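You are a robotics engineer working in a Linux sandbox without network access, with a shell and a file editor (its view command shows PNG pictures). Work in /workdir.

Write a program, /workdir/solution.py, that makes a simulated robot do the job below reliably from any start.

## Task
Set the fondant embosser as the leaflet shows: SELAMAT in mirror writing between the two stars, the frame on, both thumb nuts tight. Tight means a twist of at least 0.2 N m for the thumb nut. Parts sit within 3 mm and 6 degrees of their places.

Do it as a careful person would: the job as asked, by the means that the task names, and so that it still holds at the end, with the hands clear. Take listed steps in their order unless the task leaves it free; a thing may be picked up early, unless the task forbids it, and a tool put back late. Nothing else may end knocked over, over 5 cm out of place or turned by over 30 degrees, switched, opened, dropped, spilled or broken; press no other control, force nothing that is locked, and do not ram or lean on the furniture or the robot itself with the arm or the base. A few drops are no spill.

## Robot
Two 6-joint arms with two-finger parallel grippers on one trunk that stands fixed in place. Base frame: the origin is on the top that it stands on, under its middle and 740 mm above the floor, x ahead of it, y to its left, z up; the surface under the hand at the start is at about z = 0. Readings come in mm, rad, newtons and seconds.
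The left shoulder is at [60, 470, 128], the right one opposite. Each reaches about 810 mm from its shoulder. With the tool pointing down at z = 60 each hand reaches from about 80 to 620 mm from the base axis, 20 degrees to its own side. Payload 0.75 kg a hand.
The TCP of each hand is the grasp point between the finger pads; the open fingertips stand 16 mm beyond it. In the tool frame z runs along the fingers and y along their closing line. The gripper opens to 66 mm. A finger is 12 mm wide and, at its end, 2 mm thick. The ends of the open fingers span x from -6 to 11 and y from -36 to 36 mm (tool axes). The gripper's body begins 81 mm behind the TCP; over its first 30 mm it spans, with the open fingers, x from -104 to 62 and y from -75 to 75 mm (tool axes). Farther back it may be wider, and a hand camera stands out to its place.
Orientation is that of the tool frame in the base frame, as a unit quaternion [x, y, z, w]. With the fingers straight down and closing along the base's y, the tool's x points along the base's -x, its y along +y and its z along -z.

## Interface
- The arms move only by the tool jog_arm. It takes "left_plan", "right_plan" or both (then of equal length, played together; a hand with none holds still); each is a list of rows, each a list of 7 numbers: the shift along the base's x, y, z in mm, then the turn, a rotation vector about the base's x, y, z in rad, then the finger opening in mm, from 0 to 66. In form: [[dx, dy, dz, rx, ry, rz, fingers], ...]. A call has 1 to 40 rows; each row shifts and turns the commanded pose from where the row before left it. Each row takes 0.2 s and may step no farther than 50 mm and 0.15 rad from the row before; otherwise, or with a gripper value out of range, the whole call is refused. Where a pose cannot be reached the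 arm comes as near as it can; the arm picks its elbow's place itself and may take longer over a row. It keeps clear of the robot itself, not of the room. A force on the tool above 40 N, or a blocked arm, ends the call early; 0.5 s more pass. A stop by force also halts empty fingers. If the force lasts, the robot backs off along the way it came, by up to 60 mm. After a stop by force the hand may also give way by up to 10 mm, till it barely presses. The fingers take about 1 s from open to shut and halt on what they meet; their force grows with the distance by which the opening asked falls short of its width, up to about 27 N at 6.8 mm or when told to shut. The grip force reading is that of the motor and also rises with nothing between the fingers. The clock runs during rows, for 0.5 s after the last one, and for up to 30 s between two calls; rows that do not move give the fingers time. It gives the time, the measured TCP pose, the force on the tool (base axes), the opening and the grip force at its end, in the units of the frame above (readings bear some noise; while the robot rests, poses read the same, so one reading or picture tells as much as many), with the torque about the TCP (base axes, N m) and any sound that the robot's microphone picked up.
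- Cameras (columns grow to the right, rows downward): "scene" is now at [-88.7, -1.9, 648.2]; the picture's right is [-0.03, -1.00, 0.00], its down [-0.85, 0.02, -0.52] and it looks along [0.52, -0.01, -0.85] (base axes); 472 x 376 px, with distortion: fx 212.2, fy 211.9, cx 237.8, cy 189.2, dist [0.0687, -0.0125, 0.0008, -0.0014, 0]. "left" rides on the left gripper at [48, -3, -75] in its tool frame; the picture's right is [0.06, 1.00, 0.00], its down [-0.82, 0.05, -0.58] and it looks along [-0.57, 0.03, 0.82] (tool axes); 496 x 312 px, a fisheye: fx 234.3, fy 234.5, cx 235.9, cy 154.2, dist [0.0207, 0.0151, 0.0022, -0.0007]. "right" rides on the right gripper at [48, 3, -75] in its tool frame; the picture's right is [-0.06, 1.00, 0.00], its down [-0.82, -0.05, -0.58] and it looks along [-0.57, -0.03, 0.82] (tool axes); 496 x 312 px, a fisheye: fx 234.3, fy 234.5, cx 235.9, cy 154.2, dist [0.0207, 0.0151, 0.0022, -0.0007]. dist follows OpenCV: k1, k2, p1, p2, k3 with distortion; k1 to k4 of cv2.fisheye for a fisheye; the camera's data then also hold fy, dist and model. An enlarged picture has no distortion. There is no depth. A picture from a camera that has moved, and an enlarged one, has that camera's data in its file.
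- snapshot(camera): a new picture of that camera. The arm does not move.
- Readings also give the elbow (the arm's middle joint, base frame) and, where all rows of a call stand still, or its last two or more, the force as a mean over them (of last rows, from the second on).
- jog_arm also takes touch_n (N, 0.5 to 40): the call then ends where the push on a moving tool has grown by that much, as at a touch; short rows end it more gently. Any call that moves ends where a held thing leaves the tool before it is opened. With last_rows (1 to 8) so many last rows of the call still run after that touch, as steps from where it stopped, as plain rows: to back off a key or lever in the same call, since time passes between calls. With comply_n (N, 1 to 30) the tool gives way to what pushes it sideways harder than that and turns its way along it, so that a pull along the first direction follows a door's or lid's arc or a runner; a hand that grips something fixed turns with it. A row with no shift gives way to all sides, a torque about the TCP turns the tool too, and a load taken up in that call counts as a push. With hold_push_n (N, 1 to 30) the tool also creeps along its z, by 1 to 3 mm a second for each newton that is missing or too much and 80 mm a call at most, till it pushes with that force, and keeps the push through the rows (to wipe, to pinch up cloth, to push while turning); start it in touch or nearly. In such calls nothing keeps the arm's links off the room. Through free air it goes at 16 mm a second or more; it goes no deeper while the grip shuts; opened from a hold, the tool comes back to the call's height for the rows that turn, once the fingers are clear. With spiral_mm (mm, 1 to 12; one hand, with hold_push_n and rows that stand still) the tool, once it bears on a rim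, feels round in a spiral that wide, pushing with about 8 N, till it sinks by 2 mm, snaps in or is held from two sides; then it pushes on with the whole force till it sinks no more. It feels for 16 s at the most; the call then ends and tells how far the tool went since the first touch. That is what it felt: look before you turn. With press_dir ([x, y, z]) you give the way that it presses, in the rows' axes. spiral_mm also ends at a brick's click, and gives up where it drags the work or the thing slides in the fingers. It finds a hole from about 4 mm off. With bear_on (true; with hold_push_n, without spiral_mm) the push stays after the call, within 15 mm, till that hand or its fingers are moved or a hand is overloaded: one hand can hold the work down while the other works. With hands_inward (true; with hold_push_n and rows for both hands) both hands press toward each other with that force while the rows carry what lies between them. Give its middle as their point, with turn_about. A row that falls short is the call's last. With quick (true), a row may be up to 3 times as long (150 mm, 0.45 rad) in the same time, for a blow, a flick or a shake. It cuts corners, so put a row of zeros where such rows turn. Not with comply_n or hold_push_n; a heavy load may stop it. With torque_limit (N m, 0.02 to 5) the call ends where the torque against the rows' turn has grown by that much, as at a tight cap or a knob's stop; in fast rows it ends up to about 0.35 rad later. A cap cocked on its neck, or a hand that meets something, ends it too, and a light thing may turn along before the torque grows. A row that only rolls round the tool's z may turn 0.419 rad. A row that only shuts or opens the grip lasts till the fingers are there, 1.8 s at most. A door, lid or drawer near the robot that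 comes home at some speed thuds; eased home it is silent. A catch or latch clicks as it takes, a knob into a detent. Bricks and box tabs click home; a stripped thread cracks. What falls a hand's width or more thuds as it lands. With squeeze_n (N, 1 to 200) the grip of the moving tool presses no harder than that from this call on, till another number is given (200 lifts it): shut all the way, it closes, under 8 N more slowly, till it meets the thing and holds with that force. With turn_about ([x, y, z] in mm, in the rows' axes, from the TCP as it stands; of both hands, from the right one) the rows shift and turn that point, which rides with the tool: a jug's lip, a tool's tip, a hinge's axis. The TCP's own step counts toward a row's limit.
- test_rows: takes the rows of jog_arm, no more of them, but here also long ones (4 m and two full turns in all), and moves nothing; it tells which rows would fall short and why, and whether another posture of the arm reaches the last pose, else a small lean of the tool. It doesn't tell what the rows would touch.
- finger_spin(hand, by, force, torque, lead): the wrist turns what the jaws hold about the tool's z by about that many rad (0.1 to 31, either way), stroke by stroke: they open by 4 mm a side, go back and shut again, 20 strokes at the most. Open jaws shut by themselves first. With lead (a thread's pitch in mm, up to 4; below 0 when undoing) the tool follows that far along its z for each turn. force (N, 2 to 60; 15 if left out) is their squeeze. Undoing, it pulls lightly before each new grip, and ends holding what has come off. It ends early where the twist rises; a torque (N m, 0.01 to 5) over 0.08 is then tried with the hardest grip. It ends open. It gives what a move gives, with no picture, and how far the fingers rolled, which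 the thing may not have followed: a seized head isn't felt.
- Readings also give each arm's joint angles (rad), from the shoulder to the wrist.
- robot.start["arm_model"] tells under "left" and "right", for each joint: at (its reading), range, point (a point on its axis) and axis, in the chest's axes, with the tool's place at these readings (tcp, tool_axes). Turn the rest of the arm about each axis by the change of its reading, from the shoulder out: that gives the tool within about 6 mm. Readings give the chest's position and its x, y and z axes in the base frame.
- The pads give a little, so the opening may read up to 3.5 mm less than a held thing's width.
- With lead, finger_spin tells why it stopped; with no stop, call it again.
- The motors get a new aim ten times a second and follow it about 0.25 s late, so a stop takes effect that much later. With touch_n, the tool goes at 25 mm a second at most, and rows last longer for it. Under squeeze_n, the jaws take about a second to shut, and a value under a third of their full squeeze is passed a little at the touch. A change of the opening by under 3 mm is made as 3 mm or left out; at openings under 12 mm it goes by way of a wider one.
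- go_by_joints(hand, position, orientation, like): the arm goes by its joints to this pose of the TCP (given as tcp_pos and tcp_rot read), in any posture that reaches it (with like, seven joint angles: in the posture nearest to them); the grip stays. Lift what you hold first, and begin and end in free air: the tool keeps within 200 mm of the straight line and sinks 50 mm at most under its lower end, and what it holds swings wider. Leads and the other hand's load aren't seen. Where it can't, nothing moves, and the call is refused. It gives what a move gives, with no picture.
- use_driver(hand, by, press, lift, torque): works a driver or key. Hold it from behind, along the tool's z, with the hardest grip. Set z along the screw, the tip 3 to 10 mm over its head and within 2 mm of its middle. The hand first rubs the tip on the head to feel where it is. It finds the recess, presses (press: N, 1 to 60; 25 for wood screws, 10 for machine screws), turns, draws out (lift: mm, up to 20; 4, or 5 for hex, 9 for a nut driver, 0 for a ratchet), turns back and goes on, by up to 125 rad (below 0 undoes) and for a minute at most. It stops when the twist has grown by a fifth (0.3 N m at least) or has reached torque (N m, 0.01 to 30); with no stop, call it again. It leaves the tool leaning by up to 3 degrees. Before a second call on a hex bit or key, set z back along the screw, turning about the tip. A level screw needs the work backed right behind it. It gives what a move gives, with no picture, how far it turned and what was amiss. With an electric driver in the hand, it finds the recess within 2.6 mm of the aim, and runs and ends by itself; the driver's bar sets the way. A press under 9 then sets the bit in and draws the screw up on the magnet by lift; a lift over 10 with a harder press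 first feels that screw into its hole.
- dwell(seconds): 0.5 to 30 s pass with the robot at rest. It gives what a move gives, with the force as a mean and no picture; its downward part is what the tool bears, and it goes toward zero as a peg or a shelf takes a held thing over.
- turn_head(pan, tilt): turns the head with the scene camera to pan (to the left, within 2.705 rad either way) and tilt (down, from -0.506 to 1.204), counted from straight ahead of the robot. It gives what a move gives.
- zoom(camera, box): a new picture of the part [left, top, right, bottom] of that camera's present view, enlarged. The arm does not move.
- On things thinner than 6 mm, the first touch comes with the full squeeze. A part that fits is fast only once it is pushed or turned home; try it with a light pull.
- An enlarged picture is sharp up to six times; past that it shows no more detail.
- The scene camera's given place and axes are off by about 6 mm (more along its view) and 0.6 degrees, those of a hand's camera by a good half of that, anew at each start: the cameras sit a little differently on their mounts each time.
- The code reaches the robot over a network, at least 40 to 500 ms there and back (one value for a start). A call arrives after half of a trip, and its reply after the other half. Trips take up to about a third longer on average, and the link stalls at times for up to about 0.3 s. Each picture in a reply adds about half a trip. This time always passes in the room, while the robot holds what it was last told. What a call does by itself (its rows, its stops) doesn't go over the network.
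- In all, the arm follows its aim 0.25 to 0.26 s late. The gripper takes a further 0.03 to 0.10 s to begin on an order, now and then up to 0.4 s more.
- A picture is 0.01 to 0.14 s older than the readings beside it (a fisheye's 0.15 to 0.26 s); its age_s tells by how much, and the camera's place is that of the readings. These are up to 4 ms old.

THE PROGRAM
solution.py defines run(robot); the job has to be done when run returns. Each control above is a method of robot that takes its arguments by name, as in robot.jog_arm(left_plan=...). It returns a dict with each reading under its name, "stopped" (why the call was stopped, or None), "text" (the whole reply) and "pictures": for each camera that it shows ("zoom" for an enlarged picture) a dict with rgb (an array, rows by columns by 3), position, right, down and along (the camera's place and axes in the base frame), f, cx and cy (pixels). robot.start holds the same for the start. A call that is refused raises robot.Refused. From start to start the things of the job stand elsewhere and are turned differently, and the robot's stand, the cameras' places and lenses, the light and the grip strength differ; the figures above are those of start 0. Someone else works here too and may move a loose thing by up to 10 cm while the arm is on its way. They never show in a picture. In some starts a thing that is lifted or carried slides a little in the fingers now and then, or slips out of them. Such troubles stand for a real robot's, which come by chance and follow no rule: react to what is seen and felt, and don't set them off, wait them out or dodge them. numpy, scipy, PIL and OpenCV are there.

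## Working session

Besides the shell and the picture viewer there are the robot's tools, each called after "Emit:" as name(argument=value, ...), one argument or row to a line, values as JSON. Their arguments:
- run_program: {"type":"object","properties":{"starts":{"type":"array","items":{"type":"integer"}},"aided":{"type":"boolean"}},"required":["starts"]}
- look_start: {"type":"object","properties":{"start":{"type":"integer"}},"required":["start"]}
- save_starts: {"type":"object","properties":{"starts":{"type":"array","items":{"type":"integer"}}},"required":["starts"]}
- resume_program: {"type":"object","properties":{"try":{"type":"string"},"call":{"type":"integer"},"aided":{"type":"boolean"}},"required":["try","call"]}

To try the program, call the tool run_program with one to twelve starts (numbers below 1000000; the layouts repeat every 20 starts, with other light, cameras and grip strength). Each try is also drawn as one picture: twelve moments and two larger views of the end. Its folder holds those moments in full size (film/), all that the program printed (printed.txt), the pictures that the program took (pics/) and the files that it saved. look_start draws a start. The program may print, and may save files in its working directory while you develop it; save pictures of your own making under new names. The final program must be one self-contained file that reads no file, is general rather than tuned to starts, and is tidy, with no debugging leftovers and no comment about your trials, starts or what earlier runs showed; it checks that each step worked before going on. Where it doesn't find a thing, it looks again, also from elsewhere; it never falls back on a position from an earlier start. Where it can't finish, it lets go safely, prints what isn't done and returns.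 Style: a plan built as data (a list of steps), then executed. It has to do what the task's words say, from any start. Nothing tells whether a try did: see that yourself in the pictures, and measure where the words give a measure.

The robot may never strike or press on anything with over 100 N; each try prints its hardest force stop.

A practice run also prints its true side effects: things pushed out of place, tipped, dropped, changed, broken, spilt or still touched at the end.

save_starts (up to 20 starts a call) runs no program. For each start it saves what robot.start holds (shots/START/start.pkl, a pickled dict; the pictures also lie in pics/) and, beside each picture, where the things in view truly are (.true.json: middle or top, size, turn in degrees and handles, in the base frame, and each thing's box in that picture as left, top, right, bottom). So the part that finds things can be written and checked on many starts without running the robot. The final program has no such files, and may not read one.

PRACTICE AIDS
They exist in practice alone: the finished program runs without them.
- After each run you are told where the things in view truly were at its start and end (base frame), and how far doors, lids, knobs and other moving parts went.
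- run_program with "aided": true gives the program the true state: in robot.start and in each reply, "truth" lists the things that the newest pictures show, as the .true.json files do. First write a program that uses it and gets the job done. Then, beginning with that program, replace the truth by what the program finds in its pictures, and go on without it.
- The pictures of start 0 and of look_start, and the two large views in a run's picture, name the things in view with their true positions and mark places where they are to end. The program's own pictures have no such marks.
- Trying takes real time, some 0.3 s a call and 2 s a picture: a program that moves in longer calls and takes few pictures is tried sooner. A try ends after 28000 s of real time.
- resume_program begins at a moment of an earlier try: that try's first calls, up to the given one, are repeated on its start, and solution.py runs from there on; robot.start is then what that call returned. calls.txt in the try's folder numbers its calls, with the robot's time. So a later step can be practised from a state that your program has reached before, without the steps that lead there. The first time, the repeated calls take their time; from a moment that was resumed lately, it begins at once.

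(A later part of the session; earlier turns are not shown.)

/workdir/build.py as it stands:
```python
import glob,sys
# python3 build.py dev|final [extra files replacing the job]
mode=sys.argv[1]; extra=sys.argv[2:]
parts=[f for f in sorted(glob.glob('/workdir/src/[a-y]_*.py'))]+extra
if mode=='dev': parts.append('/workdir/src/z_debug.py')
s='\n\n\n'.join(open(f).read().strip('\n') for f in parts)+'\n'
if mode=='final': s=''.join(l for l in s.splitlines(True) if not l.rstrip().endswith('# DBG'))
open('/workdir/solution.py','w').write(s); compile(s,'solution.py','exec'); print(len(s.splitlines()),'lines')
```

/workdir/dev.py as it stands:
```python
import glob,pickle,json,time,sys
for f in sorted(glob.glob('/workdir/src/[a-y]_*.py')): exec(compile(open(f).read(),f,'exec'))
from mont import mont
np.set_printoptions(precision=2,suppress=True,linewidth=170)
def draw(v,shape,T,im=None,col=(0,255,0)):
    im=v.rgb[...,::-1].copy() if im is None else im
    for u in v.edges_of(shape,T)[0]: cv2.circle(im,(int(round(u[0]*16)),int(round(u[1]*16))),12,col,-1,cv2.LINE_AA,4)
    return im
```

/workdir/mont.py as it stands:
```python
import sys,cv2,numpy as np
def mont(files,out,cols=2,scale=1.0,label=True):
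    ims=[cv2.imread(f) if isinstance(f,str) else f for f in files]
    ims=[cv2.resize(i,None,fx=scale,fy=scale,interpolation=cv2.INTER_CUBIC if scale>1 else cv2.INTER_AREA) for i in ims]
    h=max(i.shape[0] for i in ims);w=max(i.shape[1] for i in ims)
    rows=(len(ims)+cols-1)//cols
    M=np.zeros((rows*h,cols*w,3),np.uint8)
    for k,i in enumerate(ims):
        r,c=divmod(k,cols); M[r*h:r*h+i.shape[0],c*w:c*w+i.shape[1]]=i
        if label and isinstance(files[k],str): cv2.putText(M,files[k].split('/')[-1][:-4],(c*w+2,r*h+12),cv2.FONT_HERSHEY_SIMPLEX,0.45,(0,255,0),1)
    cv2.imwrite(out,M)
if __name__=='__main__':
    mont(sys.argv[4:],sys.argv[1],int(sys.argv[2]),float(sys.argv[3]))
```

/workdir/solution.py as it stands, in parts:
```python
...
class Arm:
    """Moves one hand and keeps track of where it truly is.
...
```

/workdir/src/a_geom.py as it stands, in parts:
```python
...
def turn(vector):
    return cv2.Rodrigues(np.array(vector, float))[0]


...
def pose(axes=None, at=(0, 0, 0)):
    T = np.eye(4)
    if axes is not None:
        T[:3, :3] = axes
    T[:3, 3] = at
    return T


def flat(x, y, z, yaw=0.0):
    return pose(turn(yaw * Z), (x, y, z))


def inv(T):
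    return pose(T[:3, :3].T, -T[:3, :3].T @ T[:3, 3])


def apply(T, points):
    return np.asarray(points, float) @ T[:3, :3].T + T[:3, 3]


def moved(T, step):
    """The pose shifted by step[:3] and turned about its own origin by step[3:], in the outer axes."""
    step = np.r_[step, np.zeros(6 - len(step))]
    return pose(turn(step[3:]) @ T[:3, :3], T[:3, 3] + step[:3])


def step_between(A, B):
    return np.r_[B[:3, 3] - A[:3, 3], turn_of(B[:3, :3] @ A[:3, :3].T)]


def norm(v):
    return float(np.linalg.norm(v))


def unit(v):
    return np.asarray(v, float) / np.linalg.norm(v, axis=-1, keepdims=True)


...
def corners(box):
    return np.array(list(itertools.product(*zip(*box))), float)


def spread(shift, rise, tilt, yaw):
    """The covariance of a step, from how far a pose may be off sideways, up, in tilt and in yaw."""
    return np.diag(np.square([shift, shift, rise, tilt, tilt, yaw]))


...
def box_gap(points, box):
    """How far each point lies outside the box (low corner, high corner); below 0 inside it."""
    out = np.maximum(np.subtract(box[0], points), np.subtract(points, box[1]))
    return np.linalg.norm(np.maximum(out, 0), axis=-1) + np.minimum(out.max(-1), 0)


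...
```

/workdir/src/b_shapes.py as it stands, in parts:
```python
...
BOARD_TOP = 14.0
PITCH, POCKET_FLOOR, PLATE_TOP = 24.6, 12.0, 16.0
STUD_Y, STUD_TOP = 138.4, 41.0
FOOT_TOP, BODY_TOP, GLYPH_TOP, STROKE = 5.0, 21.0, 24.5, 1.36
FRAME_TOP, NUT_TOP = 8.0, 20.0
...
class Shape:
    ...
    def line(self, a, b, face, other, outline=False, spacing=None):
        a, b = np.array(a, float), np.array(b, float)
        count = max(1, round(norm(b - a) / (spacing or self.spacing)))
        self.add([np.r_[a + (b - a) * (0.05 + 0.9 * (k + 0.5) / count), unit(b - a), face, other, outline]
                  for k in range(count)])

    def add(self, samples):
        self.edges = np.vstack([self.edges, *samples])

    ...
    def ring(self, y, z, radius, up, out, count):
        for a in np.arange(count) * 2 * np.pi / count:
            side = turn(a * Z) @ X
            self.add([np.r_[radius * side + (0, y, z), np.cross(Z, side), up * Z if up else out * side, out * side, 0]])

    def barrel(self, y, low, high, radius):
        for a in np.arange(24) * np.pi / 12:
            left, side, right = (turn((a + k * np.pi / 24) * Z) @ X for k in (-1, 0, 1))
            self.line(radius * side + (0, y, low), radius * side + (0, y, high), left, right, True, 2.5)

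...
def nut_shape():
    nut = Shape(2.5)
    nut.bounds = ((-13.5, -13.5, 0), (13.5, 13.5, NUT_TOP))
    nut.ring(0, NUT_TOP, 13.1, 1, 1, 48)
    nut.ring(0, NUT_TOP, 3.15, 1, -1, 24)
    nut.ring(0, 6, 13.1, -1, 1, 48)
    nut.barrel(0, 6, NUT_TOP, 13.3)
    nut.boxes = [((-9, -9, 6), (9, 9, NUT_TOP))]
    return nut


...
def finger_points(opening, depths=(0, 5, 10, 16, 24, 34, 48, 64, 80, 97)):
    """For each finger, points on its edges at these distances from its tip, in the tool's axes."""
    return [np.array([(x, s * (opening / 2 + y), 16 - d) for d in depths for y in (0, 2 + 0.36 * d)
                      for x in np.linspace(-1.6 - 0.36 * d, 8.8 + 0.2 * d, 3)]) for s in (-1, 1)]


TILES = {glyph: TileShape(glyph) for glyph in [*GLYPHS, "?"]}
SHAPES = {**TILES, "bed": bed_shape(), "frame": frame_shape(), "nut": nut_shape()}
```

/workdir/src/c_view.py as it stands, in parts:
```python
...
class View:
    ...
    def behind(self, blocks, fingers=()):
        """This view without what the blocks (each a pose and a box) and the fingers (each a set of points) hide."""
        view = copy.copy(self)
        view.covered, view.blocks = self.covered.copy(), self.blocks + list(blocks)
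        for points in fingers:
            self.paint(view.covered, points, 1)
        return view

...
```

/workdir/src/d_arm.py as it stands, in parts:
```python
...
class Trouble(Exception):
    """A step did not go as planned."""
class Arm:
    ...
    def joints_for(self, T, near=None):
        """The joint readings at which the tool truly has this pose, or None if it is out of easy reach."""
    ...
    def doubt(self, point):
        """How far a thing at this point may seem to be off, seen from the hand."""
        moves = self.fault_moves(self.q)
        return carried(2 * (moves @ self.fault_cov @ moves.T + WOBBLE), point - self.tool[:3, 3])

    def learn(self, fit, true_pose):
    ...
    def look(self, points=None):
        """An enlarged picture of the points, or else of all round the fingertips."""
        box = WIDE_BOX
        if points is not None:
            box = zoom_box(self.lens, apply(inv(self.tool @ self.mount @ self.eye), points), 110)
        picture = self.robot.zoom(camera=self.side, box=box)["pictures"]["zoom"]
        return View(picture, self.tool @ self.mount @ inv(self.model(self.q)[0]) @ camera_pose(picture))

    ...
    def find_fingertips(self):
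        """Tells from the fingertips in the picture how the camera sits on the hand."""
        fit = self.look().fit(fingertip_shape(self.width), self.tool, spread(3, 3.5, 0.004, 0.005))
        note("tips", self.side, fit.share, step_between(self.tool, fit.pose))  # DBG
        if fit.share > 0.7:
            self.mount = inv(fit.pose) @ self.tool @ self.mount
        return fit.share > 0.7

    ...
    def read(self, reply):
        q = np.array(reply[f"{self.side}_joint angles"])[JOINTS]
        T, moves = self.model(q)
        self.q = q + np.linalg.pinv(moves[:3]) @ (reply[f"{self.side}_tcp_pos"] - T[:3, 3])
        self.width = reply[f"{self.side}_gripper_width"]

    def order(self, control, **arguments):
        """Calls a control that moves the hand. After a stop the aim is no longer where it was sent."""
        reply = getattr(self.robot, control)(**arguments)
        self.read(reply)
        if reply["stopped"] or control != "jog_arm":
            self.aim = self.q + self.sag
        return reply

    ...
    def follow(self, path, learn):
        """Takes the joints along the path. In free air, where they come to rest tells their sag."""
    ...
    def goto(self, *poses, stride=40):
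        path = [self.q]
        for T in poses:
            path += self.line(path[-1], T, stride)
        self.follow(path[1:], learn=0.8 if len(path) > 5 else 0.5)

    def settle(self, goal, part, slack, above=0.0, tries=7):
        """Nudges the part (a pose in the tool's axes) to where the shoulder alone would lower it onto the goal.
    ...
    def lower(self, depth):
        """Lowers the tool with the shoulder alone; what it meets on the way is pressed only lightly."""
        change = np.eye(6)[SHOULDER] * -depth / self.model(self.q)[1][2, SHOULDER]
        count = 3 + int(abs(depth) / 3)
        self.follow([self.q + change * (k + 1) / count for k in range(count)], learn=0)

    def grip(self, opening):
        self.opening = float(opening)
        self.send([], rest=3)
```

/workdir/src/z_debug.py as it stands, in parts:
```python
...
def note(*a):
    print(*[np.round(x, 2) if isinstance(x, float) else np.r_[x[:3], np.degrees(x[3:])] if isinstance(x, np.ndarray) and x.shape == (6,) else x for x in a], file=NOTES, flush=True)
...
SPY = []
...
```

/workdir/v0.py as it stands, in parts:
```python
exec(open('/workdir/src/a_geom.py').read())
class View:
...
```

View /workdir/tmp/a.png

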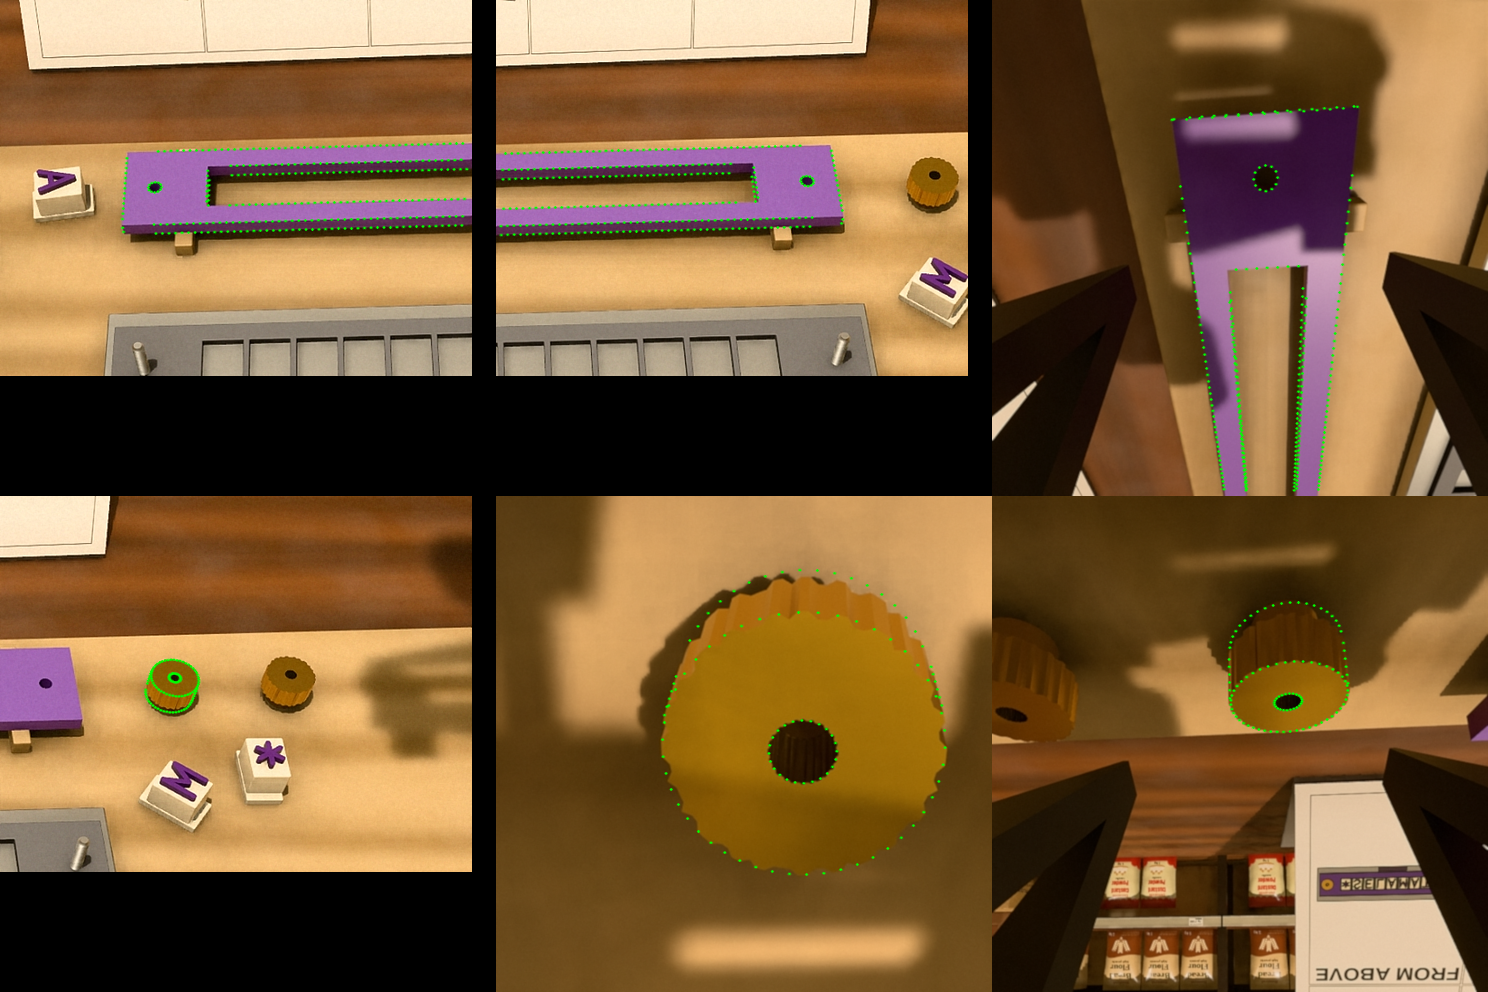

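```bash
cd /workdir && python3 - <<'E'
s=open('src/b_shapes.py').read()
s=s.replace("nut.ring(0, 6, 13.1, -1, 1, 48)","nut.ring(0, 8, 13.1, -1, 1, 48)").replace("nut.barrel(0, 6, NUT_TOP","nut.barrel(0, 8, NUT_TOP").replace("((-9, -9, 6)","((-9, -9, 8)")
open('src/b_shapes.py','w').write(s)
s=open('src/a_geom.py').read()
s=s.replace("def step_between(",'''def raised(T, height):
    return moved(T, (0, 0, height))


def step_between(''')
open('src/a_geom.py','w').write(s)
E
cat > src/e_world.py <<'E'
# ---------------------------------------------------------------- what stands where

BOARD = ((-150, -420, 0), (150, 420, BOARD_TOP))
FRAME_REST = ((66, -124, BOARD_TOP), (134, 124, BOARD_TOP + 10))
RESTS = [((66, y - 5, BOARD_TOP), (134, y + 5, BOARD_TOP + 10)) for y in (-118, 118)]
TABLE = ((-2000, -2000, -50), (2000, 2000, 0))
TRUNK = [((-90, -30, 0), (30, 30, 700)), ((-60, -60, 0), (60, 60, 12))]

Seat = collections.namedtuple("Seat", "name kind pose rim slack")


class Thing:
    """A tile (its kind is its glyph, or "?" while that can't be read), the frame or a nut."""

    def __init__(self, kind, T):
        self.kind, self.pose, self.shape = kind, T, SHAPES[kind]

    @property
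    def block(self):
        return self.pose, self.shape.bounds


def twins(kind):
    """The turns that leave a part looking the same."""
    count = 12 if kind == "nut" else 2 if kind in ("S", "*", "?", "frame") else 1
    return [flat(0, 0, 0, 2 * np.pi * k / count) for k in range(count)]


def offset_from(goal, thing):
    """The step from the goal to the thing, leaving out turns that make no difference."""
    step = min((step_between(goal @ twin, thing.pose) for twin in twins(thing.kind)), key=lambda s: norm(s[3:]))
    return step * (1, 1, 1, 1, 1, thing.kind != "nut")


class World:
    def __init__(self):
        self.bed = self.board = self.leaflet = None
        self.things = []

    def level(self, x, y):
        """The height of what lies under this place."""
        return BOARD_TOP * (box_gap(apply(inv(self.board), (x, y, 1)), BOARD) < 0)

    def at_seat(self, seat):
        """The part that sits in the seat, if it is the right one. A nut may be anywhere on its stud."""
        for thing in self.things:
            off = offset_from(self.bed @ seat.pose, thing)
            deep_enough = off[2] < (seat.rim + 2 if seat.kind == "nut" else 2.2)
            if thing.kind == seat.kind and norm(off[:2]) < 2.5 and deep_enough and norm(off[3:]) < 0.09:
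                return thing
        return None

    def blocks(self, but=None):
        return [thing.block for thing in self.things if thing is not but]

    def obstacles(self, but=None):
        studs = [((-4, y - 4, 0), (4, y + 4, STUD_TOP)) for y in (-STUD_Y, STUD_Y)]
        fixed = [(np.eye(4), box) for box in [TABLE, *TRUNK]] + [(self.board, box) for box in [BOARD, *RESTS]]
        fixed += [(self.bed, box) for box in [SHAPES["bed"].bounds, *studs]]
        return fixed + ([self.leaflet] if self.leaflet else []) + self.blocks(but)

    def free_spots(self, but, arms):
        """Level places with room round them: two that both arms reach well, and one near each arm."""
        grid = np.array([(x, y, self.level(x, y) + 6) for x in range(120, 440, 10) for y in range(-300, 301, 10)])
        blocks = [(np.eye(4), TRUNK[1]), (self.board, FRAME_REST), (self.bed, SHAPES["bed"].bounds), *self.blocks(but)]
        room = np.min([box_gap(apply(inv(T), grid), box) for T, box in blocks], 0)
        rim = np.abs(apply(inv(self.board), grid)[:, :2]) - BOARD[1][:2]
        comfort = np.minimum(np.minimum(room, np.abs(rim.max(1)) + 6), 42) - 8 * (grid[:, 2] < BOARD_TOP)
        reach = [np.linalg.norm(grid[:, :2] - arm.pivots[0][:2], axis=1) for arm in arms]
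        strains = [np.maximum(np.max(reach, 0) - 500, 0) / 4] * 2 + [np.abs(r - 380) / 10 for r in reach]
        spots = []
        for strain in strains:
            best = np.argmax(comfort - strain)
            if comfort[best] > 20:
                spots.append(grid[best] - 6 * Z)
            comfort[np.linalg.norm(grid - grid[best], axis=1) < 35] = 0
        return spots


# ---------------------------------------------------------------- how to hold a part, and by which way to bring it

Grasp = collections.namedtuple("Grasp", "pose width cost")
Leg = collections.namedtuple("Leg", "arm grasp end last")

DOWN = np.diag([-1.0, 1, -1])
HAND = np.array(list(itertools.product((-104, -50, 0, 62), (-75, -38, 0, 38, 75), (-81, -111, -150))), float)
SPARE_OPENING = 12


def grasps_of(kind):
    """Each grasp leans about the closing line; its pose is the tool's in the part's axes."""
    def grasp(yaw, lean, height, beyond, aside, width, cost):
        hand = pose(turn(yaw * Z) @ turn(np.radians(lean) * Y) @ DOWN, height * Z)
        return Grasp(hand @ pose(at=(-aside, 0, beyond - 16)), width, cost)

    ends = (np.pi / 2, -np.pi / 2)
    if kind == "frame":
        return [grasp(yaw, lean, 4.5, 3.5, 3.5, 52, abs(lean) / 8) for yaw in ends for lean in (0, -8, 8, -15, 15)]
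    if kind == "nut":
        return [grasp(k * np.pi / 6, 0, 14, 6.5, 0, 27, 0) for k in range(12)]
    leans = [s * lean for lean in (25, 40, 50, 65, 90, 115, 140, 165) for s in (-1, 1)]
    return ([grasp(yaw, lean, 14, 6, 2.5, 26, abs(lean) / 8) for yaw in ends for lean in (0, -10, 10)]
            + [grasp(yaw, lean, 15, 4.5, 3, 26, 1) for yaw in ends for lean in leans]
            + [grasp(yaw, lean, 12, 4.5, 3, 20, 3) for yaw in (0, np.pi) for lean in [0] + leans])


def gap_to(obstacles, points):
    return min(box_gap(apply(inv(T), points), box).min() for T, box in obstacles)


def aloft(tool):
    """The pose straight above, at which the hand and its load clear all that lies on the table."""
    return raised(tool, max(25, 104 - tool[2, 3], 75 - apply(tool, HAND)[:, 2].min()))


def way_out(tool):
    """The steepest direction in which the open fingers leave what lies between them."""
    return unit(Z - tool[2, 1] * tool[:3, 1])


def strain_of(arm, grasp, T, obstacles):
    """How awkward it is to hold a part in this pose; None if the arm can't."""
    tool = T @ grasp.pose
    tilt = np.arccos(np.clip(-tool[2, 2], -1, 1))
    if tilt > 0.9 or norm((tool[:3, 3] - 200 * tool[:3, 2] - arm.pivots[0])[:2]) > 620:
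        return None
    hand = gap_to(obstacles, apply(tool, HAND))
    q = arm.joints_for(tool) if hand > 10 else None
    if q is None or arm.joints_for(aloft(tool), q) is None:
        return None
    fingers = np.vstack(finger_points(grasp.width) + finger_points(grasp.width + SPARE_OPENING))
    fingers = apply(tool, fingers)
    gap = gap_to(obstacles, np.vstack([fingers + out * way_out(tool) for out in (0, 10, 20)]))
    if gap < -0.5:
        return None
    return (2 * tilt + max(0, 3 - gap) + max(0, 35 - hand) / 8 + 6 * max(0, 0.75 - q[2]) + 4 * max(0, 0.6 - q[4])
            + 3 * max(0, abs(q[5]) - 2.5))


def rests_of(kind, spots):
    """The poses in which a part may be put down on the way: upright or, for a tile, on one of its sides."""
    stances = [np.eye(4)] + [pose(turn(s * np.pi / 2 * X), (0, 12 * s, 10)) for s in (-1, 1) if kind in TILES]
    return [flat(*spot, k * np.pi / 4) @ stance for stance in stances for spot in spots for k in range(8)]


def tipped(rest, grasp, kind, angle):
    """The rest pose tipped about the closing line, onto an edge from which the part falls back by itself."""
    T = moved(rest, np.r_[0, 0, 0, angle * (rest @ grasp.pose)[:3, 1]])
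    bounds = corners(SHAPES[kind].bounds)
    return raised(T, apply(rest, bounds)[:, 2].min() - apply(T, bounds)[:, 2].min())


def first_leg(world, arms, thing, goal):
    """The first leg of the easiest way that takes the thing to the goal, or with no goal, to stand upright."""
    obstacles, grasps = world.obstacles(thing), grasps_of(thing.kind)
    holds = [(arm, k) for arm in arms for k in range(len(grasps))]
    rests = rests_of(thing.kind, world.free_spots(thing, arms)) if thing.kind != "frame" else []

    def strains(T):
        found = {(arm, k): strain_of(arm, grasps[k], T, obstacles) for arm, k in holds}
        return {hold: strain + grasps[hold[1]].cost for hold, strain in found.items() if strain is not None}

    @functools.cache
    def putting(hold, index):
        arm, grasp, rest = hold[0], grasps[hold[1]], rests[index]
        upright = rest[2, 2] > 0.9 and grasp.width == 26
        angles = (0, -0.2, 0.2, -0.36, 0.36) if upright and grasp.pose[2, 2] > -0.9 else (0,)
        ends = [(tipped(rest, grasp, thing.kind, angle), 4 * abs(angle)) for angle in angles]
        found = [(strain_of(arm, grasp, end, obstacles), extra, end) for end, extra in ends]
        return min(((s + extra, end) for s, extra, end in found if s is not None), key=lambda f: f[0], default=None)

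    taking = functools.cache(lambda index: strains(rests[index]))
    finishes = []
    for end in [] if goal is None else [goal @ twin for twin in twins(thing.kind)]:
        finishes += [(hold, strain, end) for hold, strain in strains(end).items() if grasps[hold[1]].pose[2, 2] < -0.95
                     and grasps[hold[1]].width > 20]
    reached, ways = {hold: (strain, None) for hold, strain in strains(thing.pose).items()}, []
    for _ in range(4):
        ways += [(reached[hold][0] + strain, reached[hold][1] or Leg(hold[0], grasps[hold[1]], end, True))
                 for hold, strain, end in finishes if hold in reached]
        if ways:
            return min(ways, key=lambda way: way[0])[1]
        further = dict(reached)
        for index, rest in enumerate(rests):
            puts = [(hold, cost, leg, putting(hold, index)) for hold, (cost, leg) in reached.items()]
            puts = [(cost + put[0] + 10, leg or Leg(hold[0], grasps[hold[1]], put[1], False))
                    for hold, cost, leg, put in puts if put]
            if puts:
                cost, leg = min(puts, key=lambda put: put[0])
                if goal is None and rest[2, 2] > 0.9:
                    ways.append((cost, leg))
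                for hold, strain in taking(index).items():
                    if hold not in further or cost + strain < further[hold][0]:
                        further[hold] = cost + strain, leg
        reached = further
    raise Trouble("no hand can bring the part")
E
cat > src/f_survey.py <<'E'
class Survey:
    def __init__(self, robot, world): self.robot, self.world = robot, world
    def run(self, seats):
        self.robot.snapshot(camera='scene'); w=self.world; w.things=[]
        for t in self.robot.truth:
            n=t['name']; c=t['centre']; yaw=np.radians(t['yaw']+90)
            if 'bed' in n: w.bed=flat(c[0],c[1],14,yaw)
            if 'board' in n: w.board=flat(c[0],c[1],0,yaw)
            if 'leaflet' in n: w.leaflet=(flat(c[0],c[1],0,yaw)@pose(turn(0.35*Y),(-97,0,0)),((0,-210,0),(100,210,285)))
            if 'frame' in n: w.things.append(Thing('frame',flat(c[0],c[1],c[2]-4,yaw)))
            if 'nut' in n: w.things.append(Thing('nut',flat(c[0],c[1],c[2]-10,0)))
            if 'tile' in n and t['tilt']<3: w.things.append(Thing({'star tile':'*'}.get(n,n[7].upper()),flat(c[0],c[1],c[2]-12,yaw)))
E
cat > src/g_job.py <<'E'
# ---------------------------------------------------------------- the job

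TEXT = "SELAMAT"
FRAME_LEVEL = POCKET_FLOOR + FOOT_TOP
NUT_LEVEL = FRAME_LEVEL + FRAME_TOP
THREAD, TWIST = 1.0, 0.35

TILE_SEATS = [Seat(f"tile {glyph} in pocket {k + 1}", glyph, flat(0, (4 - k) * PITCH, POCKET_FLOOR),
                   PLATE_TOP - POCKET_FLOOR, (0.35, 1.5, 0.02, 0.008)) for k, glyph in enumerate(f"*{TEXT[::-1]}*")]
FRAME_SEAT = Seat("the frame", "frame", flat(0, 0, FRAME_LEVEL), STUD_TOP - FRAME_LEVEL, (0.45, 1.5, 0.007, 0.003))
NUT_SEATS = [Seat(f"the {side} thumb nut", "nut", flat(0, y, NUT_LEVEL), STUD_TOP - NUT_LEVEL, (0.35, 1.5, 0.015, 0.1))
             for side, y in (("left", STUD_Y), ("right", -STUD_Y))]
SEATS = [*TILE_SEATS, FRAME_SEAT, *NUT_SEATS]

PLAN = [
    ("survey", None),
    ("calibrate", "left"),
    ("calibrate", "right"),
    *[("seat", seat) for seat in TILE_SEATS],
    ("survey", "before the frame"),
    ("seat", FRAME_SEAT),
    *[(verb, seat) for seat in NUT_SEATS for verb in ("seat", "tighten")],
    ("survey", "at the end"),
]


class Job:
    def __init__(self, robot):
        self.arms = {side: Arm(robot, side) for side in ("left", "right")}
        self.world = World()
        self.surveyor = Survey(robot, self.world)
        self.out = list(self.arms.values())
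        self.finished = set()
        self.load = self.grip = None

    # steps of the plan

    def is_done(self, verb, what):
        if verb == "seat":
            return self.world.bed is not None and self.world.at_seat(what) is not None
        return (verb, getattr(what, "name", what)) in self.finished

    def do(self, verb, what):
        note("STEP", verb, getattr(what, "name", what), SPY[0].n, SPY[0].time)  # DBG
        getattr(self, verb)(what)
        self.finished.add((verb, getattr(what, "name", what)))

    def survey(self, _=None):
        self.park()
        self.surveyor.run(SEATS)

    def calibrate(self, side):
        """Shows the hand's camera its own fingertips and the bed from three sides."""
        arm, way = self.arms[side], 1 if side == "left" else -1
        self.park(but=arm)
        arm.opening = 38.0
        tips = False
        for x, y, z, yaw in ((0, 120, 190, -way), (-60, 90, 140, 0), (0, 70, 110, way), (-20, 150, 120, -way)):
            arm.goto(self.world.bed @ flat(x, way * y, z, yaw * np.pi / 2) @ pose(DOWN))
            tips = tips or arm.find_fingertips()
            if tips:
                self.see_bed(arm, arm.look())
        if not tips:
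            raise Trouble(f"the {side} camera doesn't show the fingertips")

    def seat(self, seat):
        """Takes a part of the right kind one leg nearer to its seat; a tile that can't be read is stood up first."""
        world = self.world
        goal, seated = world.bed @ seat.pose, [world.at_seat(other) for other in SEATS]
        loose = [thing for thing in world.things if thing not in seated]
        loose.sort(key=lambda thing: norm(thing.pose[:3, 3] - goal[:3, 3]))
        choice = [thing for thing in loose if thing.kind == seat.kind]
        choice += [thing for thing in loose if thing.kind == "?" and seat.kind in TILES]
        if not choice:
            raise Trouble(f"found no part for {seat.name}")
        thing = choice[0]
        start = raised(goal, seat.rim) if seat.kind == "nut" else goal
        leg = first_leg(world, self.arms.values(), thing, None if thing.kind == "?" else start)
        note("leg", thing.kind, leg.arm.side, leg.last, thing.pose[:3, 3], leg.end[:3, 3], "lean", np.degrees(np.arccos(-leg.grasp.pose[2, 2])))  # DBG
        self.pick(leg.arm, thing, leg.grasp)
        if leg.last:
            self.insert(leg.arm, seat, seat.pose @ inv(start) @ leg.end)
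        else:
            self.put_down(leg.arm, leg.end)

    def tighten(self, seat):
        nut = self.world.at_seat(seat)
        arm = self.out[0]
        for k in range(8):
            reply = arm.order("finger_spin", hand=arm.side, by=25, force=15, torque=TWIST, lead=THREAD)
            note("spin", reply["text"][:500], arm.tool[:3, 3], arm.width)  # DBG
            arm.opening = arm.width
            fit = arm.look().behind([], arm.fingers()).fit(nut.shape, nut.pose, spread(1.5, 4, 0.02, 0.001))
            note("nut", fit.share, offset_from(self.world.bed @ seat.pose, Thing("nut", fit.pose)))  # DBG
            nut.pose = fit.pose
            if reply["stopped"] or "tight" in reply["text"] or "reached" in reply["text"]:
                break
        arm.grip(45)

    # looking with a hand

    def see_bed(self, arm, view):
        """The bed's pose as this hand has it; the sight also mends what is known of the arm's fault."""
        bed = self.world.bed
        fit = view.behind(self.world.blocks(), arm.fingers()).fit(SHAPES["bed"], bed, arm.doubt(bed[:3, 3]),
                                                                  2 if arm.sights else 10)
        note("  bed", SPY[0].n, fit.share, step_between(arm.tool, bed @ inv(fit.pose) @ arm.tool))  # DBG
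        if fit.share < 0.6:
            raise Trouble("the bed is not where it was")
        seen = inv(arm.tool) @ fit.pose
        arm.learn(fit, bed)
        return arm.tool @ seen

    def see(self, arm, thing, cov, view=None):
        """Mends the thing's pose from a picture of the hand's camera."""
        if view is None:
            view = arm.look(apply(thing.pose, corners(np.add(thing.shape.bounds, [[-20], [20]]))))
        fit = view.behind(self.world.blocks(thing), arm.fingers()).fit(thing.shape, thing.pose, cov)
        note("  see", thing.kind, SPY[0].n, fit.share, step_between(thing.pose, fit.pose))  # DBG
        if fit.share < 0.58:
            raise Trouble("a part is not where it was")
        thing.pose = fit.pose

    def see_load(self, arm):
        """Measures how the load sits in the fingers, and gives the picture."""
        view = arm.look()
        self.load.pose = arm.tool @ self.grip
        self.see(arm, self.load, spread(2, 2, 0.06, 0.02), view)
        self.grip = inv(arm.tool) @ self.load.pose
        return view

    # moving

    def park(self, but=None):
        for arm in self.out:
            if arm is not but:
                self.travel(arm, flat(300, np.sign(arm.pivots[0][1]) * 390, 300) @ pose(DOWN))
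        self.out = [but] if but else []

    def travel(self, arm, end):
        """Goes up, across and down to the pose. The hand turns only away from the leaflet and the trunk."""
        ends = [arm.tool, end]
        high = [T if T[2, 3] > aloft(T)[2, 3] - 26 and T[2, 3] > 103 else aloft(T) for T in ends]
        inner = [moved(T, (np.clip(T[0, 3], 200, 420) - T[0, 3],)) for T in high]
        stops = [ends[0]]
        for T in (high[0], *inner, high[1], end):
            if T is end or norm(step_between(stops[-1], T)) > 3 and arm.joints_for(T) is not None:
                stops.append(T)
        arm.goto(*stops[1:])

    def pick(self, arm, thing, grasp):
        self.park(but=arm)
        arm.opening = float(min(66, grasp.width + SPARE_OPENING))
        self.travel(arm, aloft(thing.pose @ grasp.pose))
        self.see(arm, thing, spread(2, 1.5, 0.01, 0.03) + arm.doubt(thing.pose[:3, 3]))
        for height in (26, 22):
            tool = thing.pose @ grasp.pose
            over = moved(tool, height * way_out(tool))
            if height == 26:
                arm.goto(over, stride=25)
                self.see(arm, thing, spread(1.5, 1.5, 0.015, 0.015))
        arm.settle(over, np.eye(4), (1.2, 3, 0.025, 0.025), tries=3)
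        arm.goto(moved(tool, 1.5 * way_out(tool)), stride=10)
        arm.settle(tool, np.eye(4), (1.3, 1.0, 0.02, 0.03), tries=4)
        arm.grip(0)
        note("  width", arm.width)  # DBG
        if not -4.5 < arm.width - grasp.width < 2:
            raise Trouble("the fingers missed the part")
        self.load, self.grip = thing, inv(arm.tool) @ thing.pose
        self.grip[1, 3] = inv(grasp.pose)[1, 3]
        self.spare = grasp.width + SPARE_OPENING

    def let_go(self, arm):
        self.load.pose = arm.tool @ self.grip
        arm.grip(min(66, self.spare))
        thing, self.load = self.load, None
        return thing

    def put_down(self, arm, end):
        self.travel(arm, raised(end, 18) @ inv(self.grip))
        self.see_load(arm)
        arm.goto(raised(end, 4) @ inv(self.grip), stride=10)
        arm.settle(end, self.grip, (2.5, 1.5, 0.03, 0.06), above=3, tries=3)
        arm.lower((arm.tool @ self.grip)[2, 3] - end[2, 3] + 2)
        thing = self.let_go(arm)
        self.see(arm, thing, spread(2, 2, 0.03, 0.03), arm.look())
        arm.goto(aloft(arm.tool), stride=25)

    def insert(self, arm, seat, place):
        """Lines the load up with its seat, both seen in one picture, and lowers it till it is home."""
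        clear = seat.rim + (30 if seat.kind in TILES else 16)
        self.travel(arm, raised(self.world.bed @ place, clear) @ inv(self.grip))
        for _ in range(16):
            goal = self.see_bed(arm, self.see_load(arm)) @ place
            off = step_between(goal, arm.tool @ self.grip)
            note("  OFF", off)  # DBG
            if off[2] < 1.2 or seat.kind == "nut" and lowered:
                break
            if off[2] > seat.rim + 9:
                lowered = False
                arm.goto(raised(goal, seat.rim + 5) @ inv(self.grip), stride=10)
            elif off[2] > seat.rim - 1.5:
                if off[2] < seat.rim + 1:
                    arm.lower(-4)
                arm.settle(raised(goal, seat.rim), self.grip, seat.slack, above=3)
                arm.lower((arm.tool @ self.grip)[2, 3] - goal[2, 3] - seat.rim + 5)
                lowered = True
            elif off[2] > 5:
                arm.follow(arm.line(arm.q, raised(arm.tool, -off[2]), 5), learn=0)
            else:
                arm.lower(off[2] + 2)
        else:
            raise Trouble(f"{seat.name} doesn't go home")
        if seat.kind == "nut":
            self.load.pose = arm.tool @ self.grip
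            self.load = None
            return
        thing = self.let_go(arm)
        view = arm.look()
        self.see(arm, thing, spread(1.5, 1.5, 0.02, 0.02), view)
        thing.pose = self.world.bed @ inv(self.see_bed(arm, view)) @ thing.pose
        note("  SEATED", offset_from(self.world.bed @ seat.pose, thing))  # DBG

    def recover(self):
        for arm in self.out:
            arm.grip(50)
        self.load = None
        self.survey()


def run(robot):
    job = Job(robot)
    troubles = 0
    while troubles < 3:
        todo = [step for step in PLAN if not job.is_done(*step)]
        if not todo:
            return
        try:
            job.do(*todo[0])
        except Trouble as trouble:
            print(trouble)
            note("TROUBLE", trouble)  # DBG
            troubles += 1
            job.recover()
E
sed -i 's/            if off\[2\] < 1.2 or seat.kind == "nut" and lowered:/            if off[2] < 1.2 or seat.kind == "nut" and _ and lowered:/' src/g_job.py
cat > tmp/t8.py <<'E'
import sys; sys.path.insert(0,'/workdir')
from dev import *
for S in (0,2,16):
    class R:
        start=pickle.load(open(f'shots/{S}/start.pkl','rb')); truth=json.load(open(f'shots/{S}/pics/000_scene.true.json'))['things']
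        def snapshot(**k): pass
    j=Job(R); j.surveyor.run(SEATS); w=j.world
    for seat in SEATS:
        goal=w.bed@seat.pose; seated=[w.at_seat(s) for s in SEATS]
        th=min([t for t in w.things if t.kind==seat.kind and t not in seated],key=lambda t:norm(t.pose[:3,3]-goal[:3,3]))
        while True:
            t=time.time(); leg=first_leg(w,j.arms.values(),th,raised(goal,seat.rim) if seat.kind=='nut' else goal)
            print(S,th.kind,leg.arm.side,leg.last,leg.end[:3,3],round(np.degrees(np.arccos(-leg.grasp.pose[2,2]))),leg.arm.joints_for(leg.end@leg.grasp.pose),round(time.time()-t,1)); th.pose=leg.end
            if leg.last: break
E
python3 tmp/t8.py
```

```text
0 * left True [305.   63.4  26. ] 0 [ 1.03  0.51  1.44 -0.    1.19 -0.54] 0.7
0 T right True [305.   38.8  26. ] 0 [ 1.12  0.87  0.78 -0.    1.49 -0.45] 0.5
0 A left True [305.   14.2  26. ] 0 [ 1.08  0.66  1.18 -0.    1.3  -0.49] 0.5
0 M right True [305.  -10.4  26. ] 0 [ 1.08  0.67  1.16 -0.    1.31 -0.49] 0.4
0 A left True [305. -35.  26.] 0 [ 1.12  0.85  0.82 -0.    1.47 -0.45] 0.4
0 L right True [305.  -59.6  26. ] 0 [ 1.04  0.52  1.42 -0.    1.2  -0.54] 0.6
0 E left True [305.  -84.2  26. ] 10 [ 1.13  0.93  0.69  0.08  1.37 -0.45] 0.5
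0 S left False [220.   0.  14.] 0 [ 1.24  0.6   1.33 -0.    1.21 -0.33] 14.0
0 S right True [ 305.  -108.8   26. ] 0 [ 0.98  0.39  1.64 -0.    1.11 -0.59] 0.7
0 * right True [ 305.  -133.4   26. ] 0 [ 0.95  0.33  1.73 -0.    1.08 -0.63] 0.6
0 frame right True [305. -35.  31.] 0 [ 1.06  0.6   1.3  -0.    1.25 -0.51] 0.3
0 nut right False [220.   0.  14.] 0 [1.24 0.59 1.35 0.   1.21 1.24] 3.9
0 nut left True [305.  103.4  55. ] 0 [0.98 0.36 1.58 0.   1.2  0.98] 0.9
0 nut right True [ 305.  -173.4   55. ] 0 [0.88 0.19 1.84 0.   1.11 0.88] 0.8
2 * left True [305.  113.4  26. ] 0 [ 0.97  0.38  1.66 -0.    1.11 -0.6 ] 0.7
2 T right True [305.   88.8  26. ] 10 [1.13 0.92 0.7  0.08 1.36 2.69] 0.5
2 A left True [305.   64.2  26. ] 0 [ 1.03  0.51  1.45 -0.    1.19 -0.54] 0.5
2 M right True [305.   39.6  26. ] 0 [ 1.12  0.88  0.77 -0.    1.49 -0.45] 0.5
2 A left True [305.  15.  26.] 0 [ 1.08  0.65  1.19 -0.    1.3  -0.49] 0.4
2 L right True [305.   -9.6  26. ] 0 [ 1.08  0.67  1.15 -0.    1.32 -0.49] 0.5
2 E left True [305.  -34.2  26. ] 0 [ 1.12  0.85  0.83 -0.    1.47 -0.45] 0.5
2 S left True [305.  -58.8  26. ] 10 [ 1.11  0.8   0.94  0.08  1.25 -0.48] 0.7
2 * right True [305.  -83.4  26. ] 0 [ 1.01  0.46  1.53 -0.    1.15 -0.56] 0.7
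2 frame left True [305.  15.  31.] 8 [ 1.11  0.77  0.99 -0.06  1.51 -0.46] 0.3
2 nut right False [220.   0.  14.] 0 [1.24 0.59 1.35 0.   1.21 0.72] 3.9
2 nut left True [305.  153.4  55. ] 0 [0.91 0.24 1.77 0.   1.13 0.91] 1.0
2 nut right True [ 305.  -123.4   55. ] 0 [0.96 0.31 1.66 0.   1.17 0.43] 0.9
16 * left True [305.   13.4  26. ] 0 [ 1.08  0.66  1.18 -0.    1.31 -0.49] 0.8
16 T right True [305.  -11.2  26. ] 0 [ 1.08  0.67  1.16 -0.    1.31 -0.49] 0.5
16 A right True [305.  -35.8  26. ] 0 [1.05 0.57 1.33 0.   1.24 2.62] 0.4
16 M right True [305.  -60.4  26. ] 0 [ 1.03  0.52  1.43 -0.    1.2  -0.54] 0.4
16 A left False [220.   0.  14.] 0 [ 1.25  0.59  1.35 -0.    1.2  -1.89] 8.4
16 A right True [305. -85.  26.] 0 [ 1.01  0.45  1.54 -0.    1.15 -0.56] 0.5
16 L right True [ 305.  -109.6   26. ] 0 [ 0.98  0.39  1.64 -0.    1.11 -0.59] 0.4
16 E left False [220.   0.  14.] 0 [ 1.24  0.6   1.33 -0.    1.21 -0.33] 10.7
16 E right True [ 305.  -134.2   26. ] 0 [ 0.94  0.33  1.73 -0.    1.08 -0.63] 0.5
16 S left False [220.   0.  14.] 0 [ 1.24  0.6   1.33 -0.    1.21 -0.33] 14.8
16 S right True [ 305.  -158.8   26. ] 0 [ 0.91  0.28  1.82 -0.    1.05 -0.66] 0.6
16 * right True [ 305.  -183.4   26. ] 0 [ 0.87  0.22  1.9  -0.    1.02 -0.7 ] 0.5
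16 frame right True [305. -85.  31.] 0 [ 1.01  0.46  1.54 -0.    1.15 -0.56] 0.2
16 nut right False [220.   0.  14.] 0 [ 1.24  0.59  1.35 -0.    1.21 -0.33] 3.9
16 nut left True [305.   53.4  55. ] 0 [1.04 0.5  1.36 0.   1.28 1.04] 1.4
16 nut right True [ 305.  -223.4   55. ] 0 [0.79 0.08 1.99 0.   1.07 0.26] 0.9
```

```bash
cd /workdir; python3 build.py dev
```

```text
1161 lines
```

Emit:
run_program(
  starts=[0,2],
  aided=true,
)

```text
start 0: the program crashed; ended at 7 s after 3 calls; force stops 0; side effects: none; picture: runs/011_start0/film.png
truly, at the start (base frame, mm): star tile middle [230.0, 268.0, 26.0], turned 48.0 degrees; letter t tile middle [239.0, -301.0, 26.0], turned 96.0 degrees; letter a tile middle [428.0, 157.0, 26.0], turned -172.0 degrees; letter m tile middle [352.0, -236.0, 26.0], turned -39.0 degrees; letter a tile middle [191.0, 4.0, 26.0], turned 34.0 degrees; letter l tile middle [188.0, -104.0, 26.0], turned 164.0 degrees; letter e tile middle [389.0, 216.0, 26.0], turned -17.0 degrees; letter s tile middle [366.0, 272.0, 26.0], turned 110.0 degrees; star tile middle [368.0, -285.0, 26.0], turned -92.0 degrees; clamp frame middle [425.0, -35.0, 28.0], turned -90.0 degrees; thumb nut middle [425.0, -245.0, 24.0], turned 180.0 degrees; thumb nut middle [425.0, -310.0, 24.0], turned 180.0 degrees; embosser bed middle [305.0, -35.0, 34.0], turned -90.0 degrees; embosser work board middle [325.0, -35.0, 12.0], turned -90.0 degrees; fondant embosser leaflet middle [642.0, -19.0, 133.0], turned -89.0 degrees
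truly, at the end (base frame, mm): star tile middle [230.0, 268.0, 26.0], turned 48.0 degrees; letter t tile middle [239.0, -301.0, 26.0], turned 96.0 degrees; letter a tile middle [428.0, 157.0, 26.0], turned -172.0 degrees; letter m tile middle [352.0, -236.0, 26.0], turned -39.0 degrees; letter a tile middle [191.0, 4.0, 26.0], turned 34.0 degrees; letter l tile middle [188.0, -104.0, 26.0], turned 164.0 degrees; letter e tile middle [389.0, 216.0, 26.0], turned -17.0 degrees; letter s tile middle [366.0, 272.0, 26.0], turned 110.0 degrees; star tile middle [368.0, -285.0, 26.0], turned -92.0 degrees; clamp frame middle [425.0, -35.0, 28.0], turned -90.0 degrees; thumb nut middle [425.0, -245.0, 24.0], turned 180.0 degrees; thumb nut middle [425.0, -310.0, 24.0], turned 180.0 degrees
calls 3 pictures 1 cpu 0
Traceback (most recent call last):
  File "solution.py", line 1159, in run
    _run(SPY[0])
    ~~~~^^^^^^^^
  File "solution.py", line 1118, in run
    job.do(*todo[0])
    ~~~~~~^^^^^^^^^^
  File "solution.py", line 924, in do
    getattr(self, verb)(what)
    ~~~~~~~~~~~~~~~~~~~^^^^^^
  File "solution.py", line 938, in calibrate
    arm.goto(self.world.bed @ flat(x, way * y, z, yaw * np.pi / 2) @ pose(DOWN))
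             ~~~~~~~~~~~~~~~^~~~~~~~~~~~~~~~~~~~~~~~~~~~~~~~~~~~~~
ValueError: matmul: Input operand 0 does not have enough dimensions (has 0, gufunc core with signature (n?,k),(k,m?)->(n?,m?) requires 1)

start 2: the program crashed; ended at 8 s after 3 calls; force stops 0; side effects: none; picture: runs/011_start2/film.png
truly, at the start (base frame, mm): star tile middle [207.0, 235.0, 26.0], turned -110.0 degrees; letter t tile middle [203.0, -130.0, 26.0], turned -67.0 degrees; letter a tile middle [345.0, 225.0, 26.0], turned -87.0 degrees; letter m tile middle [345.0, -195.0, 26.0], turned -93.0 degrees; letter a tile middle [177.0, 8.0, 26.0], turned -79.0 degrees; letter l tile middle [213.0, -279.0, 26.0], turned 128.0 degrees; letter e tile middle [401.0, 367.0, 26.0], turned 108.0 degrees; letter s tile middle [281.0, 374.0, 26.0], turned -116.0 degrees; star tile middle [449.0, -349.0, 26.0], turned 142.0 degrees; clamp frame middle [425.0, 15.0, 28.0], turned -90.0 degrees; thumb nut middle [425.0, -195.0, 24.0], turned 180.0 degrees; thumb nut middle [428.0, -240.0, 24.0], turned 3.0 degrees; embosser bed middle [305.0, 15.0, 34.0], turned -90.0 degrees; embosser work board middle [325.0, 15.0, 12.0], turned -90.0 degrees; fondant embosser leaflet middle [605.0, 60.0, 133.0], turned -87.0 degrees
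truly, at the end (base frame, mm): star tile middle [207.0, 235.0, 26.0], turned -110.0 degrees; letter t tile middle [203.0, -130.0, 26.0], turned -67.0 degrees; letter a tile middle [345.0, 225.0, 26.0], turned -87.0 degrees; letter m tile middle [345.0, -195.0, 26.0], turned -93.0 degrees; letter a tile middle [177.0, 8.0, 26.0], turned -79.0 degrees; letter l tile middle [213.0, -279.0, 26.0], turned 128.0 degrees; letter e tile middle [401.0, 367.0, 26.0], turned 108.0 degrees; letter s tile middle [281.0, 374.0, 26.0], turned -116.0 degrees; star tile middle [449.0, -349.0, 26.0], turned 142.0 degrees; clamp frame middle [425.0, 15.0, 28.0], turned -90.0 degrees; thumb nut middle [425.0, -195.0, 24.0], turned 180.0 degrees; thumb nut middle [428.0, -240.0, 24.0], turned 3.0 degrees
calls 3 pictures 1 cpu 0
Traceback (most recent call last):
  File "solution.py", line 1159, in run
    _run(SPY[0])
    ~~~~^^^^^^^^
  File "solution.py", line 1118, in run
    job.do(*todo[0])
    ~~~~~~^^^^^^^^^^
  File "solution.py", line 924, in do
    getattr(self, verb)(what)
    ~~~~~~~~~~~~~~~~~~~^^^^^^
  File "solution.py", line 938, in calibrate
    arm.goto(self.world.bed @ flat(x, way * y, z, yaw * np.pi / 2) @ pose(DOWN))
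             ~~~~~~~~~~~~~~~^~~~~~~~~~~~~~~~~~~~~~~~~~~~~~~~~~~~~~
ValueError: matmul: Input operand 0 does not have enough dimensions (has 0, gufunc core with signature (n?,k),(k,m?)->(n?,m?) requires 1)
```

```bash
cd /workdir && sed -i "s/for t in self.robot.truth:/for t in self.robot.truth+self.robot.start['truth'][-3:]:/" src/f_survey.py && python3 build.py dev
```

```text
1161 lines
```

Emit:
run_program(
  starts=[0,2],
  aided=true,
)

```text
start 0: the program ran to its end; ended at 623 s after 338 calls; force stops 0; side effects: none; picture: runs/012_start0/film.png
truly, at the start (base frame, mm): star tile middle [230.0, 268.0, 26.0], turned 48.0 degrees; letter t tile middle [239.0, -301.0, 26.0], turned 96.0 degrees; letter a tile middle [428.0, 157.0, 26.0], turned -172.0 degrees; letter m tile middle [352.0, -236.0, 26.0], turned -39.0 degrees; letter a tile middle [191.0, 4.0, 26.0], turned 34.0 degrees; letter l tile middle [188.0, -104.0, 26.0], turned 164.0 degrees; letter e tile middle [389.0, 216.0, 26.0], turned -17.0 degrees; letter s tile middle [366.0, 272.0, 26.0], turned 110.0 degrees; star tile middle [368.0, -285.0, 26.0], turned -92.0 degrees; clamp frame middle [425.0, -35.0, 28.0], turned -90.0 degrees; thumb nut middle [425.0, -245.0, 24.0], turned 180.0 degrees; thumb nut middle [425.0, -310.0, 24.0], turned 180.0 degrees; embosser bed middle [305.0, -35.0, 34.0], turned -90.0 degrees; embosser work board middle [325.0, -35.0, 12.0], turned -90.0 degrees; fondant embosser leaflet middle [642.0, -19.0, 133.0], turned -89.0 degrees
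truly, at the end (base frame, mm): star tile middle [305.0, 63.0, 38.0], turned -90.0 degrees; letter t tile middle [305.0, 38.0, 38.0], turned -90.0 degrees; letter a tile middle [306.0, -36.0, 38.0], turned -90.0 degrees; letter m tile middle [305.0, -10.0, 38.0], turned -90.0 degrees; letter a tile middle [305.0, 14.0, 38.0], turned -90.0 degrees; letter l tile middle [305.0, -60.0, 38.0], turned -90.0 degrees; letter e tile middle [304.0, -84.0, 38.0], turned -90.0 degrees; letter s tile middle [220.0, -3.0, 26.0], turned 0.0 degrees; star tile middle [368.0, -285.0, 26.0], turned -92.0 degrees; clamp frame middle [425.0, -35.0, 28.0], turned -90.0 degrees; thumb nut middle [425.0, -245.0, 24.0], turned 180.0 degrees; thumb nut middle [425.0, -310.0, 24.0], turned 180.0 degrees
tile M in pocket 4 doesn't go home
tile E in pocket 7 doesn't go home
a part is not where it was
calls 338 pictures 98 cpu 46

start 2: the program ran to its end; ended at 554 s after 312 calls; force stops 0; side effects: none; picture: runs/012_start2/film.png
truly, at the start (base frame, mm): star tile middle [207.0, 235.0, 26.0], turned -110.0 degrees; letter t tile middle [203.0, -130.0, 26.0], turned -67.0 degrees; letter a tile middle [345.0, 225.0, 26.0], turned -87.0 degrees; letter m tile middle [345.0, -195.0, 26.0], turned -93.0 degrees; letter a tile middle [177.0, 8.0, 26.0], turned -79.0 degrees; letter l tile middle [213.0, -279.0, 26.0], turned 128.0 degrees; letter e tile middle [401.0, 367.0, 26.0], turned 108.0 degrees; letter s tile middle [281.0, 374.0, 26.0], turned -116.0 degrees; star tile middle [449.0, -349.0, 26.0], turned 142.0 degrees; clamp frame middle [425.0, 15.0, 28.0], turned -90.0 degrees; thumb nut middle [425.0, -195.0, 24.0], turned 180.0 degrees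; thumb nut middle [428.0, -240.0, 24.0], turned 3.0 degrees; embosser bed middle [305.0, 15.0, 34.0], turned -90.0 degrees; embosser work board middle [325.0, 15.0, 12.0], turned -90.0 degrees; fondant embosser leaflet middle [605.0, 60.0, 133.0], turned -87.0 degrees
truly, at the end (base frame, mm): star tile middle [306.0, 114.0, 38.0], turned -90.0 degrees; letter t tile middle [305.0, 90.0, 38.0], turned -90.0 degrees; letter a tile middle [345.0, 225.0, 26.0], turned -87.0 degrees; letter m tile middle [305.0, 39.0, 40.0], turned -92.0 degrees; letter a tile middle [305.0, 66.0, 38.0], turned -90.0 degrees; letter l tile middle [213.0, -279.0, 26.0], turned 128.0 degrees; letter e tile middle [401.0, 367.0, 26.0], turned 108.0 degrees; letter s tile middle [281.0, 374.0, 26.0], turned -116.0 degrees; star tile middle [449.0, -349.0, 26.0], turned 142.0 degrees; clamp frame middle [425.0, 15.0, 28.0], turned -90.0 degrees; thumb nut middle [425.0, -195.0, 24.0], turned 180.0 degrees; thumb nut middle [428.0, -240.0, 24.0], turned 3.0 degrees
tile * in pocket 1 doesn't go home
tile M in pocket 4 doesn't go home
found no part for tile M in pocket 4
calls 312 pictures 75 cpu 25
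```

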